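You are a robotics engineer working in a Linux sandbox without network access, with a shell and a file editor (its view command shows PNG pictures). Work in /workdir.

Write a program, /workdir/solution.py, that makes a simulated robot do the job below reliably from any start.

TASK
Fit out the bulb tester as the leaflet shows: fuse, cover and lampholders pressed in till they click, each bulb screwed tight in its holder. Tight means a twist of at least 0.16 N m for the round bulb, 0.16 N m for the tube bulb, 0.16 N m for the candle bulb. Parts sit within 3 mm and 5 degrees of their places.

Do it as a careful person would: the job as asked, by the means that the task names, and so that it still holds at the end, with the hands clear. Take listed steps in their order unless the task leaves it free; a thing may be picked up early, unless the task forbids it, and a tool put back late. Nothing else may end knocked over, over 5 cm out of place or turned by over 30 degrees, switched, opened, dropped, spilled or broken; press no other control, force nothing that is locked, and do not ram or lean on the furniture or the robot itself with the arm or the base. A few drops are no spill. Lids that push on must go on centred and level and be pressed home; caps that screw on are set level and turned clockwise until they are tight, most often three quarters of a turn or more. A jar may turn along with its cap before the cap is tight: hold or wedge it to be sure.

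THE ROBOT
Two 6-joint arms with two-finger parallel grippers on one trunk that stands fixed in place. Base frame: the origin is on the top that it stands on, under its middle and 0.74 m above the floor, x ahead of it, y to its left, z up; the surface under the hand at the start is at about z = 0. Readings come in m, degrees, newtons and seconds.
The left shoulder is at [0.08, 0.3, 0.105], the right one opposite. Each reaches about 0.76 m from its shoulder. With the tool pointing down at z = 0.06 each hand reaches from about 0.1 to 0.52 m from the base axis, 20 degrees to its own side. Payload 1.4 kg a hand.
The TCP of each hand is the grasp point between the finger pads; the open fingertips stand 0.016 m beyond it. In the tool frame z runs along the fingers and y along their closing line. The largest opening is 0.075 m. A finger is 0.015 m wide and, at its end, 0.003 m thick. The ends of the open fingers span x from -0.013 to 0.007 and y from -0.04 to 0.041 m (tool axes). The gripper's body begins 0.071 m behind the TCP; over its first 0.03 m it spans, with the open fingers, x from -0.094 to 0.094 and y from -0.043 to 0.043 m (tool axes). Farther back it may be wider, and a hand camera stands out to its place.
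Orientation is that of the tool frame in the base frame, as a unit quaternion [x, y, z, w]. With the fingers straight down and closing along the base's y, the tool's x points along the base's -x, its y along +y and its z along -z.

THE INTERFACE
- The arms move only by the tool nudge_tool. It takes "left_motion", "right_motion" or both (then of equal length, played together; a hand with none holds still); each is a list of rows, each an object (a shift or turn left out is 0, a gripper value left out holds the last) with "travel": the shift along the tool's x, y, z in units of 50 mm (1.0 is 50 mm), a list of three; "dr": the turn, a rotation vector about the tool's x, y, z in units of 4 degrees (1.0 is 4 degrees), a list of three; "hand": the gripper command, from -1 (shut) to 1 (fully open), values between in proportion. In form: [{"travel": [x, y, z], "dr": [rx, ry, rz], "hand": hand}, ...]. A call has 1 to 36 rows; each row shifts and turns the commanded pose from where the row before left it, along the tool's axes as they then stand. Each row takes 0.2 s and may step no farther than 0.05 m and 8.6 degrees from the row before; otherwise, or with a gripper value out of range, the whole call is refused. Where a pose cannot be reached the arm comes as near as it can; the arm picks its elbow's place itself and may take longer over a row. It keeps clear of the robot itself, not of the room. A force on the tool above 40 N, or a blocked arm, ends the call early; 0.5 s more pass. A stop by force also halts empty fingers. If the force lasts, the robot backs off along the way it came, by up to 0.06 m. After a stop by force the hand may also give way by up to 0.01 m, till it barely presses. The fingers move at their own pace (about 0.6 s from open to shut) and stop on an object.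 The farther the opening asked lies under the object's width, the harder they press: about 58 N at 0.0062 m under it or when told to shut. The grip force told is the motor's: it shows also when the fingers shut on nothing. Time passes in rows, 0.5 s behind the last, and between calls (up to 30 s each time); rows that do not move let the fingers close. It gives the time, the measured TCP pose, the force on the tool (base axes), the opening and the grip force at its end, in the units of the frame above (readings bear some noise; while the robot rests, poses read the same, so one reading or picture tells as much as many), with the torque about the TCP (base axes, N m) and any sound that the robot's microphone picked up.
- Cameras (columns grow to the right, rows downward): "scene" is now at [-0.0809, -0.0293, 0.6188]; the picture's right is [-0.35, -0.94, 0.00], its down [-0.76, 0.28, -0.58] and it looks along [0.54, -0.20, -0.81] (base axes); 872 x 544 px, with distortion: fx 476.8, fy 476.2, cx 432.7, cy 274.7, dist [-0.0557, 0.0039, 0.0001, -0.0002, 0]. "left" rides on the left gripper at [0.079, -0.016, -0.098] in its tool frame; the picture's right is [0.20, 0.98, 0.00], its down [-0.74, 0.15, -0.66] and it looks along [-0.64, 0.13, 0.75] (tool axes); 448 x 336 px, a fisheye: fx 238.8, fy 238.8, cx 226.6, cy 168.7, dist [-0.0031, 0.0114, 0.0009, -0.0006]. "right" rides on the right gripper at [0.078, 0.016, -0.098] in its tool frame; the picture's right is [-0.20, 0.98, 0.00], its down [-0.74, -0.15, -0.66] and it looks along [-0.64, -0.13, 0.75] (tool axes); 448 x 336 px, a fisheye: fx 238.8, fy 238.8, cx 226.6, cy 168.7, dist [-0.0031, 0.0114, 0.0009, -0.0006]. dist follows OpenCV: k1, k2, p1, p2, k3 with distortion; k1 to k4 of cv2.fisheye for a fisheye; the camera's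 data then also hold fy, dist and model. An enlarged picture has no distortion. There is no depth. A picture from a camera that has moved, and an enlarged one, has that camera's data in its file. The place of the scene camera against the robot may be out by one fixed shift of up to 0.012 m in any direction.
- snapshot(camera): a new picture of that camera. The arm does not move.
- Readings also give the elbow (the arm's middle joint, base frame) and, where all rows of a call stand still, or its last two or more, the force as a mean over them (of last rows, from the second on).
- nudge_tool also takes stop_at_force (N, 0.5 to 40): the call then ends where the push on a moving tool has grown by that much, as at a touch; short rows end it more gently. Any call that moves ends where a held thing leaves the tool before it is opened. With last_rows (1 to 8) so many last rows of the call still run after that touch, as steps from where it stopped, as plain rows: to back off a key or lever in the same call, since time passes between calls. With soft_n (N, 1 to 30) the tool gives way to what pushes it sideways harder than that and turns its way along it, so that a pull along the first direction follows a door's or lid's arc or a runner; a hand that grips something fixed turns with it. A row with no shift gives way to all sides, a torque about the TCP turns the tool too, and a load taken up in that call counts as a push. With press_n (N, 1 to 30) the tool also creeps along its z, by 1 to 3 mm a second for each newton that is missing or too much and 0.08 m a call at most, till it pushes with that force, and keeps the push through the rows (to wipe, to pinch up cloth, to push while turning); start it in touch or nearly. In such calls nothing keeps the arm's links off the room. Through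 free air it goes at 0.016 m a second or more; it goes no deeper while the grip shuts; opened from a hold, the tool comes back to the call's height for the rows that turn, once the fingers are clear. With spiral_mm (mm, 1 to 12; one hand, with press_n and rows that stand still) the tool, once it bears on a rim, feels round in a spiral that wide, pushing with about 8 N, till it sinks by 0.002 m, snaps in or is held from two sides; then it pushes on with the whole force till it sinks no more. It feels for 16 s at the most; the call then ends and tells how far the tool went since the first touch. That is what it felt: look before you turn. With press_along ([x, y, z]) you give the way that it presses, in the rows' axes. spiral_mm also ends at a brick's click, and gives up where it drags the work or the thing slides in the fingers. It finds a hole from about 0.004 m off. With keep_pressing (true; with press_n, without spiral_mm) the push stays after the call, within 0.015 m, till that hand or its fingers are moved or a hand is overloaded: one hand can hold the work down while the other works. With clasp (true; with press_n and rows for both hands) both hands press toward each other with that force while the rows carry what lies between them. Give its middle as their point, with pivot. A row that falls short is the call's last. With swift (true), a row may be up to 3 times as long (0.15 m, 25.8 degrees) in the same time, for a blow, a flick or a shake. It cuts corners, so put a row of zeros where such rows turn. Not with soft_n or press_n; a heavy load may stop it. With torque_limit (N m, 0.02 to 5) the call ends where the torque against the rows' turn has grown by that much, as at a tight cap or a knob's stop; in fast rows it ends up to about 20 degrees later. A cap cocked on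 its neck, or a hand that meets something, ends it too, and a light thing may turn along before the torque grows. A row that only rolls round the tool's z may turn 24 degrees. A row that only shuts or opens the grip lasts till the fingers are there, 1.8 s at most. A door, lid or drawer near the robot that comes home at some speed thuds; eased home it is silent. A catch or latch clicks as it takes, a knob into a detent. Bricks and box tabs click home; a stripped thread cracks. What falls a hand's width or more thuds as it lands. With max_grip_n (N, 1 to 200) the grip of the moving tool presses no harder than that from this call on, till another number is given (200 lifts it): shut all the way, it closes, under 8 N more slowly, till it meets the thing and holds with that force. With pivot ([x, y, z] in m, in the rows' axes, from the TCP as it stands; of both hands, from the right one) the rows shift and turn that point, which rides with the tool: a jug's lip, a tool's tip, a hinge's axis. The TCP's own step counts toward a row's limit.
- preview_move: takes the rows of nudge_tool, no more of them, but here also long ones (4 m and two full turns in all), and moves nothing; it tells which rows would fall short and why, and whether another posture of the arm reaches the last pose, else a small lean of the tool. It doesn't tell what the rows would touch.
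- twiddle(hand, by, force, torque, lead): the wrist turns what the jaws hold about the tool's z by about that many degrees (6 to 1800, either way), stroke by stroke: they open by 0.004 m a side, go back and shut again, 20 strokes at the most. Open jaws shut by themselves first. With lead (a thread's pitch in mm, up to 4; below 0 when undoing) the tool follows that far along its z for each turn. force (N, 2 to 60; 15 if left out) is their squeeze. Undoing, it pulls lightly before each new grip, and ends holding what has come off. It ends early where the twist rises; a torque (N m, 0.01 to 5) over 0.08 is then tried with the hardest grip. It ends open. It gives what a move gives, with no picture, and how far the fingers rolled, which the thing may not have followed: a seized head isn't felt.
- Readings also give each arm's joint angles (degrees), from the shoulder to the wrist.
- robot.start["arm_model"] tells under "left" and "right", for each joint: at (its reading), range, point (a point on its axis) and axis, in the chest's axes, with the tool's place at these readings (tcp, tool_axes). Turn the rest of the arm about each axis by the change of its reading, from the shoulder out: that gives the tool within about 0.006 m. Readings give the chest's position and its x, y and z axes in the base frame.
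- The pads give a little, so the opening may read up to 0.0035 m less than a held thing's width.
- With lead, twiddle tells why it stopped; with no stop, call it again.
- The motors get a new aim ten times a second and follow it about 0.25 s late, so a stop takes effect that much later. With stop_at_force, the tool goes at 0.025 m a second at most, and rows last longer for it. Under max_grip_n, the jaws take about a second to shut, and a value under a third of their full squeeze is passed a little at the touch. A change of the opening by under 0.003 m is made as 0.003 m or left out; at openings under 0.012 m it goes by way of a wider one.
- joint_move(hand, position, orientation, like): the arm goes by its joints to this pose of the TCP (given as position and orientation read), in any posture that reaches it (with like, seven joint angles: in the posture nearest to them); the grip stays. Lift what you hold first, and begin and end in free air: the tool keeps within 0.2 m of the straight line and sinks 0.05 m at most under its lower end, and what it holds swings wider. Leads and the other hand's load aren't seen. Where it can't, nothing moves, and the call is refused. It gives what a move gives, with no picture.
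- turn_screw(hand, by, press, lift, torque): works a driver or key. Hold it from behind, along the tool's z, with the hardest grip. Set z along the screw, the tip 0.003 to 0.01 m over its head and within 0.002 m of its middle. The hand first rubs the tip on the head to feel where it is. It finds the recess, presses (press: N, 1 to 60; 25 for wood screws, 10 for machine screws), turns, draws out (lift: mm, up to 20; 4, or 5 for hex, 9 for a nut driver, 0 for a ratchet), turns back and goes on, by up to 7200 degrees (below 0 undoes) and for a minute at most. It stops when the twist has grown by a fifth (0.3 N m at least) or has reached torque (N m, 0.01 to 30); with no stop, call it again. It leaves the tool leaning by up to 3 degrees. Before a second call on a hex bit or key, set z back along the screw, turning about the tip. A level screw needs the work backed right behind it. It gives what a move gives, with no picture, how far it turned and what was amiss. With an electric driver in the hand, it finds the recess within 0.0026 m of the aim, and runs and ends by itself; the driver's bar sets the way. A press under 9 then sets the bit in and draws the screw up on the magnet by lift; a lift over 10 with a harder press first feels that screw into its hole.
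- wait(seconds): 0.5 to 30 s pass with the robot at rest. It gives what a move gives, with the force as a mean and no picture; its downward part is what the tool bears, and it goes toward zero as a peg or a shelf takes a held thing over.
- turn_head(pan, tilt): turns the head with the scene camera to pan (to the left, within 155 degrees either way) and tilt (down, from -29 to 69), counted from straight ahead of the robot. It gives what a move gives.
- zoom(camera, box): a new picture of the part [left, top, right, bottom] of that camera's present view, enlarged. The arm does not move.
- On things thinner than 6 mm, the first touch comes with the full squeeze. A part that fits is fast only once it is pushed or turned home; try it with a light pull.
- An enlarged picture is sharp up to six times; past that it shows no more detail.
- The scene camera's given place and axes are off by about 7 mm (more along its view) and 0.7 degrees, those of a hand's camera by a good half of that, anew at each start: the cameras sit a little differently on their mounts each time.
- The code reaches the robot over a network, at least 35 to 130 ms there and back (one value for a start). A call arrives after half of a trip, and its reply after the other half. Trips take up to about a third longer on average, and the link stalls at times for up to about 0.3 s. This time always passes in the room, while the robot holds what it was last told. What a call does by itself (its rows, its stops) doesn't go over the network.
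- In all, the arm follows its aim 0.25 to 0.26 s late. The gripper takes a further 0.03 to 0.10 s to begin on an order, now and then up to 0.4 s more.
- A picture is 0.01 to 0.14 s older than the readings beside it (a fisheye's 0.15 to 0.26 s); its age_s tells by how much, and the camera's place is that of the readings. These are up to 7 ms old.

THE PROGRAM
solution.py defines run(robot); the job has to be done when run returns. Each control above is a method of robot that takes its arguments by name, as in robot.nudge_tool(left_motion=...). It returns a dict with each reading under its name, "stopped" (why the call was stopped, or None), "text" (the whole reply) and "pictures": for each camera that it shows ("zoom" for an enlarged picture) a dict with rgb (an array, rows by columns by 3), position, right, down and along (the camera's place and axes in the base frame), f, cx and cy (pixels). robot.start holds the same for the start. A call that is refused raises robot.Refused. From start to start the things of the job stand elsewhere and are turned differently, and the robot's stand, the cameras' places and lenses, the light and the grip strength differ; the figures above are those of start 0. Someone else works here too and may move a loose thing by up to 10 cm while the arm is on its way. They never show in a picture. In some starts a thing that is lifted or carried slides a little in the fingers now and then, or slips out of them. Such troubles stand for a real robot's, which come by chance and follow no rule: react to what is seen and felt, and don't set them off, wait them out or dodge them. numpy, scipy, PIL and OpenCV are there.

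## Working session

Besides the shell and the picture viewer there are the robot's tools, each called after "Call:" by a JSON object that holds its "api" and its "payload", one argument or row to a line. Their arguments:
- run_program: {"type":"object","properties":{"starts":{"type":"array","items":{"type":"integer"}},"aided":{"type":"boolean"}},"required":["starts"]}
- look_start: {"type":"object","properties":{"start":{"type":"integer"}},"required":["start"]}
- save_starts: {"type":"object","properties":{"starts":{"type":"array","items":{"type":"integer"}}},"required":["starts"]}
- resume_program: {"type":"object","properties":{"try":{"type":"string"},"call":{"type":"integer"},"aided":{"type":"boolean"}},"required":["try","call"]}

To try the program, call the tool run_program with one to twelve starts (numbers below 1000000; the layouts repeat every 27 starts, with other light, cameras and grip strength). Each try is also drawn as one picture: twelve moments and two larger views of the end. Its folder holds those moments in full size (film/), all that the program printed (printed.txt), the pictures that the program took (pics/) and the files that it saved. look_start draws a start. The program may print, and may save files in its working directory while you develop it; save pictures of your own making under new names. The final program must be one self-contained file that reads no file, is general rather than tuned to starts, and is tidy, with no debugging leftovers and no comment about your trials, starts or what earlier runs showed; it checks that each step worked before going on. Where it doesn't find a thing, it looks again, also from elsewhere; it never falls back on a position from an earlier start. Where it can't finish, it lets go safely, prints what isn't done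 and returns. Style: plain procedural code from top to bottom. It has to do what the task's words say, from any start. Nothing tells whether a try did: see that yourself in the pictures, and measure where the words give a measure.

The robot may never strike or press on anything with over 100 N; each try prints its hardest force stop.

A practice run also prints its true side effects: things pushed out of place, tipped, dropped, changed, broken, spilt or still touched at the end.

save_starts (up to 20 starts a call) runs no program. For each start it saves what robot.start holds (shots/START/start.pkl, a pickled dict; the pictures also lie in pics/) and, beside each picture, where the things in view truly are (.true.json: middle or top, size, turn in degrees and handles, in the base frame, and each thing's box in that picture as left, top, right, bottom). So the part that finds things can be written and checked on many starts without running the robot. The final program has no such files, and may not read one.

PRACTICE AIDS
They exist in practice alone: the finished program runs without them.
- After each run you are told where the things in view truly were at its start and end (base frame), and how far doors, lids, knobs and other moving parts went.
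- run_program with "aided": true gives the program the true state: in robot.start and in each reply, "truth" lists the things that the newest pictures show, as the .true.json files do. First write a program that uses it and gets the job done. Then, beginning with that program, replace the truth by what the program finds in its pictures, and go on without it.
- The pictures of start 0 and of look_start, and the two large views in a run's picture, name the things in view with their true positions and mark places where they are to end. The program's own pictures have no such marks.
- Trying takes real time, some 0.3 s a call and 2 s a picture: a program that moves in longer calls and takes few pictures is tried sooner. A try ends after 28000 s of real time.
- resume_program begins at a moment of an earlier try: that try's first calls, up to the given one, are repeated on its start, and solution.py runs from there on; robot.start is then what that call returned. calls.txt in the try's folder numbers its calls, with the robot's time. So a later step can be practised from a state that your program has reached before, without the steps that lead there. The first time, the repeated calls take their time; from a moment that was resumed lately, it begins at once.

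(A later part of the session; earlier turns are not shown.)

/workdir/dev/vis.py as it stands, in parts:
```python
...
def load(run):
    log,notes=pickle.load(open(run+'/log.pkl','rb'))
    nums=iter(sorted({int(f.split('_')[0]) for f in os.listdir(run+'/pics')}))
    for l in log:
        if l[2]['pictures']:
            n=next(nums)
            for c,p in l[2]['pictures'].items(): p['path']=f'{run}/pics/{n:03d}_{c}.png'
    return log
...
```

View /workdir/view/ends061.jpg

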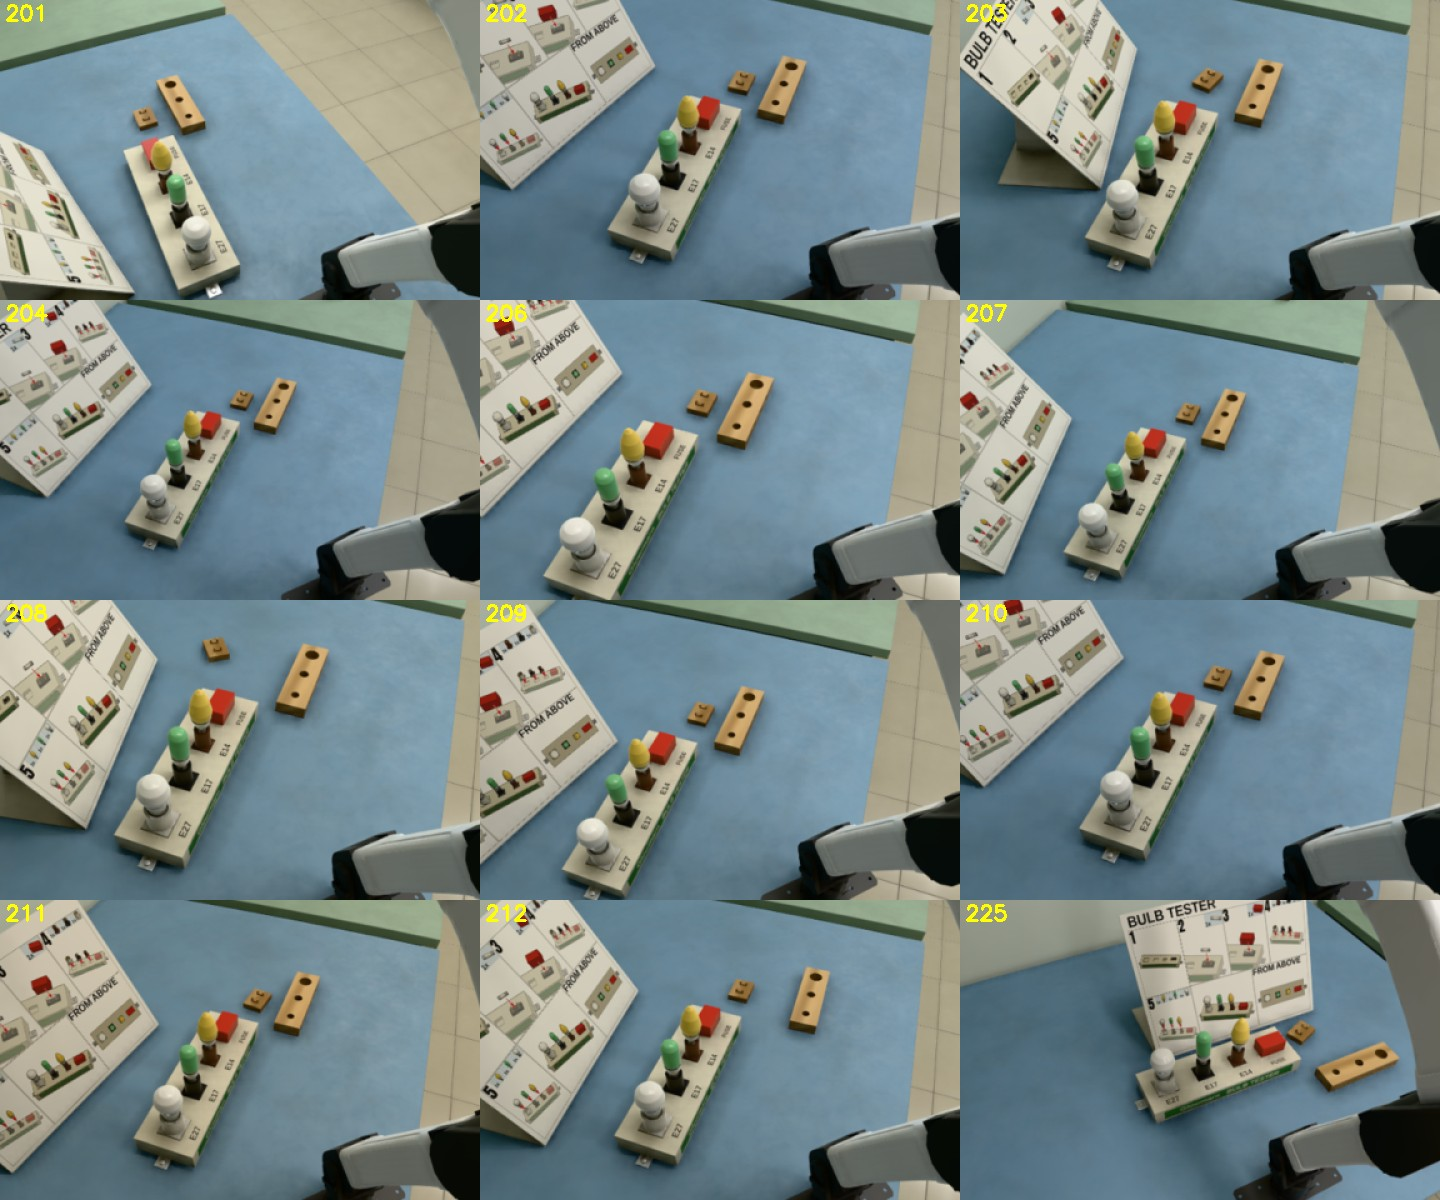

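View /workdir/view/fuse061.jpg

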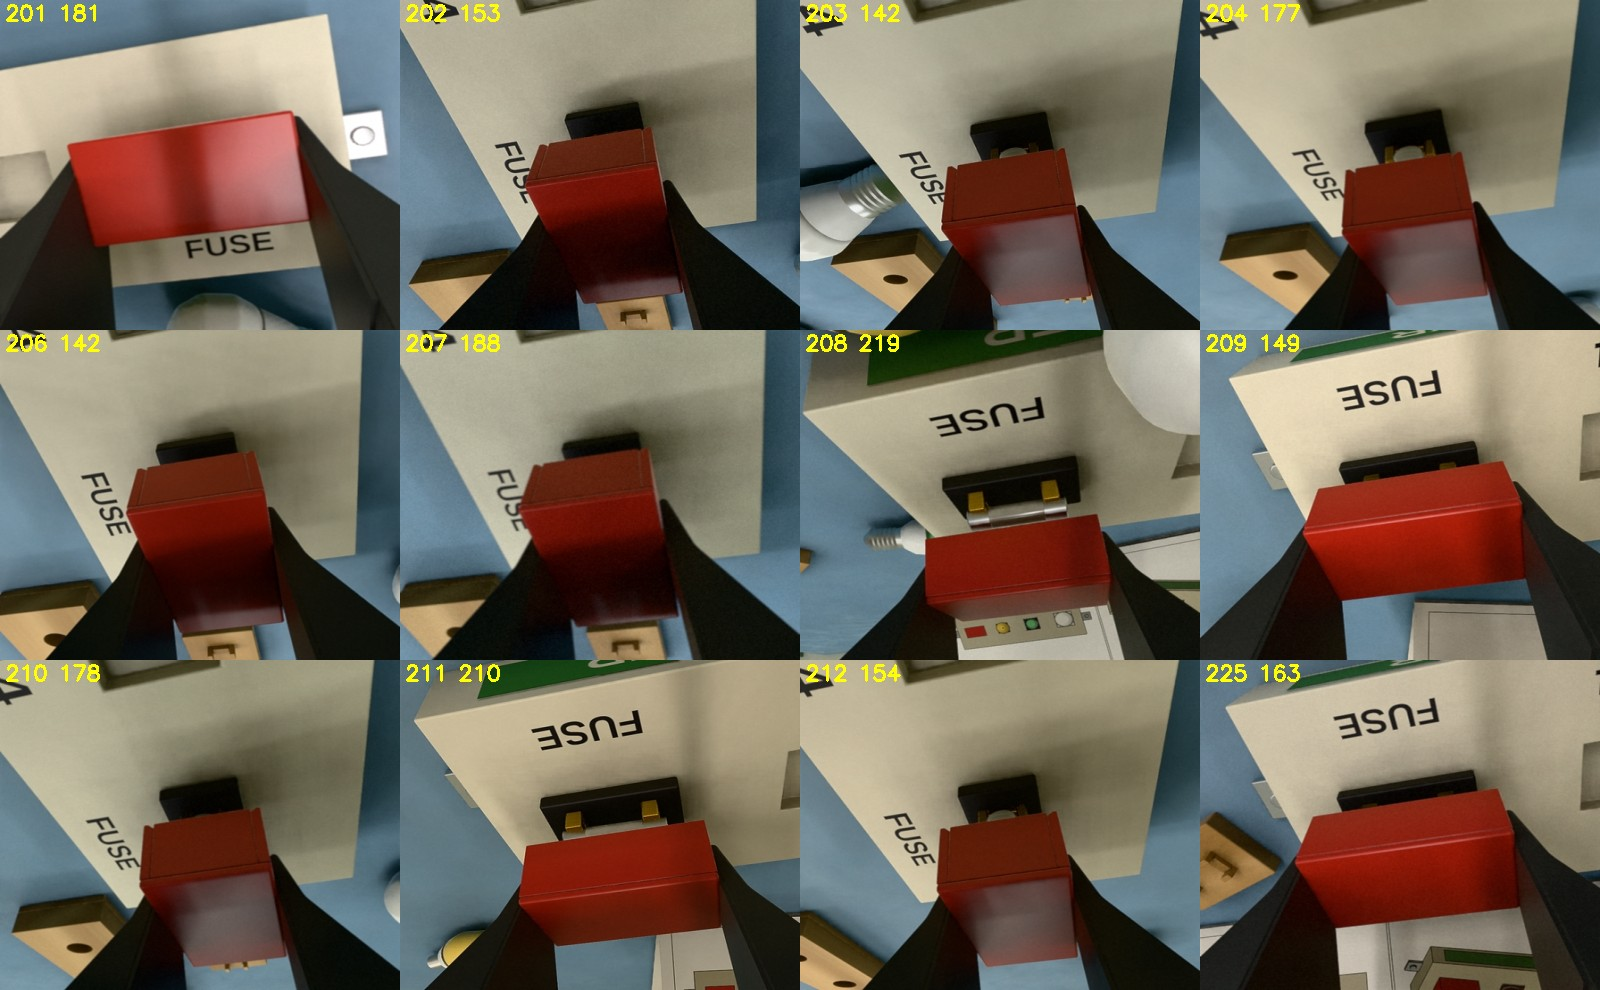

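```bash
cd /workdir/dev && OMP_NUM_THREADS=1 python3 - <<'E'
import glob,cv2,numpy as np,json,os
P={225:(.34,-.42,163),201:(.47,-.11,181),202:(.467,-.269,153),206:(.431,-.163,142),207:(.467,-.198,188),209:(.431,-.163,149),210:(.467,-.269,178)}
a=[];b=[]
for s,(x,y,n) in sorted(P.items()):
    d=f'/workdir/runs/061_start{s}/pics/'
    im=cv2.resize(cv2.imread(d+f'{n+1:03d}_zoom.png'),(260,260));cv2.putText(im,str(s),(5,20),0,0.7,(0,255,255),2);a.append(im)
    f=[f for f in sorted(glob.glob(d+'*_scene.json')) if int(os.path.basename(f)[:3])<n][-1]
    j=json.load(open(f));v=np.array([j['right'],j['down'],j['along']])@(np.r_[x,y,.05]-j['position']);F=j.get('f',j.get('fx'))
    u=(j['cx']+F*v[0]/v[2],j['cy']+F*v[1]/v[2])
    b.append(cv2.resize(cv2.getRectSubPix(cv2.imread(f[:-4]+'png'),(60,60),u),(260,260),interpolation=cv2.INTER_CUBIC))
cv2.imwrite('/workdir/view/fuse061b.jpg',np.vstack([np.hstack(a),np.hstack(b)]),[1,92])
E
cmp final.py ../solution.py && cmp ../solution.py ../runs/061_start212/solution.py && echo "solution.py is the tested file"; head -22 ../solution.py; grep -n -E "open\(|pickle|imread|imwrite|truth|note\(|#D" ../solution.py; python3 -m pyflakes ../solution.py 2>&1 | head -5
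```

```text
solution.py is the tested file
"""Fits out the bulb tester: fuse, cover, three lampholders, three bulbs.

Every thing has a small 3D model. A model is found in a picture by its colours and then fitted to the picture's
edges. The tester serves as the gauge for the cameras and the arm. Grips and paths are planned against the same
models. Lengths are in metres unless marked as mm, and a pose is a 4 x 4 matrix.
"""
import re
from types import SimpleNamespace

import cv2
import numpy as np
from scipy.optimize import least_squares
from scipy.spatial import ConvexHull
from scipy.spatial.distance import cdist
from scipy.spatial.transform import Rotation

rad = np.radians
norm = np.linalg.norm
inv = np.linalg.inv
rng = np.random.default_rng(0)
X, Y, Z = 0, 1, 2
UP = np.array([0.0, 0.0, 1.0])
python3.13: No module named pyflakes
```

View /workdir/view/fuse061b.jpg

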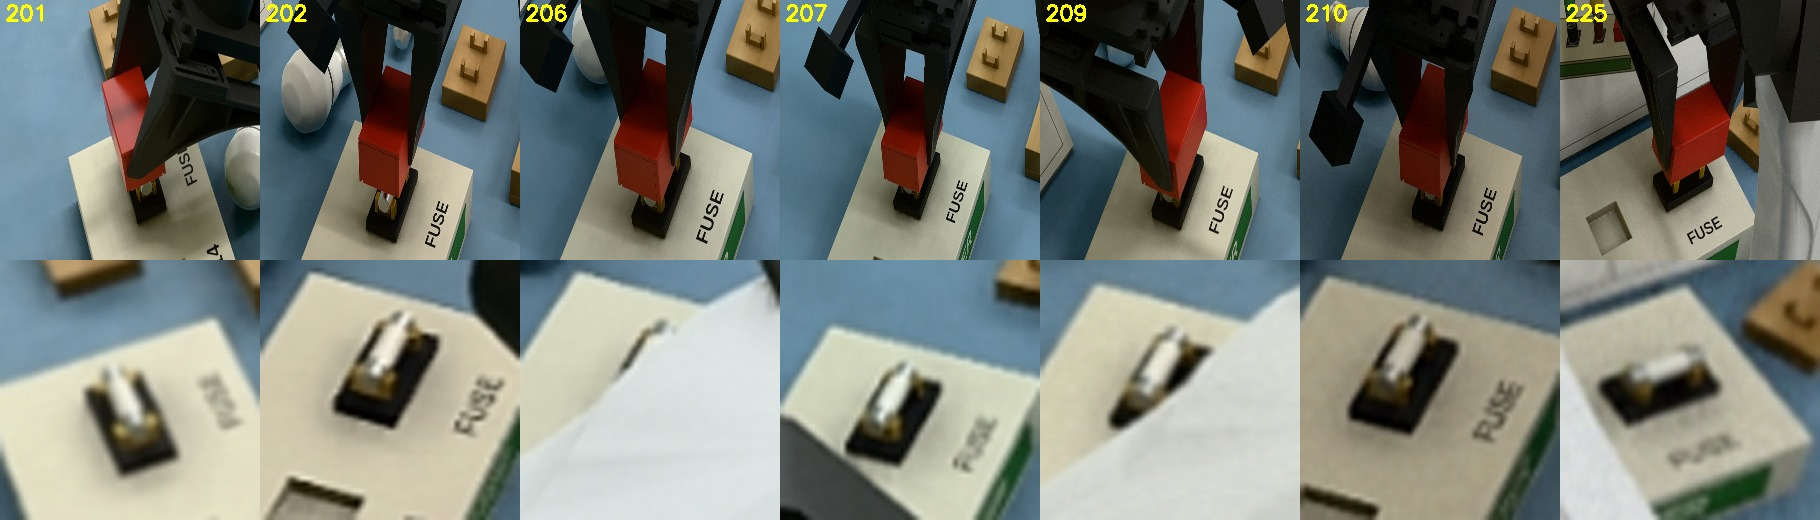

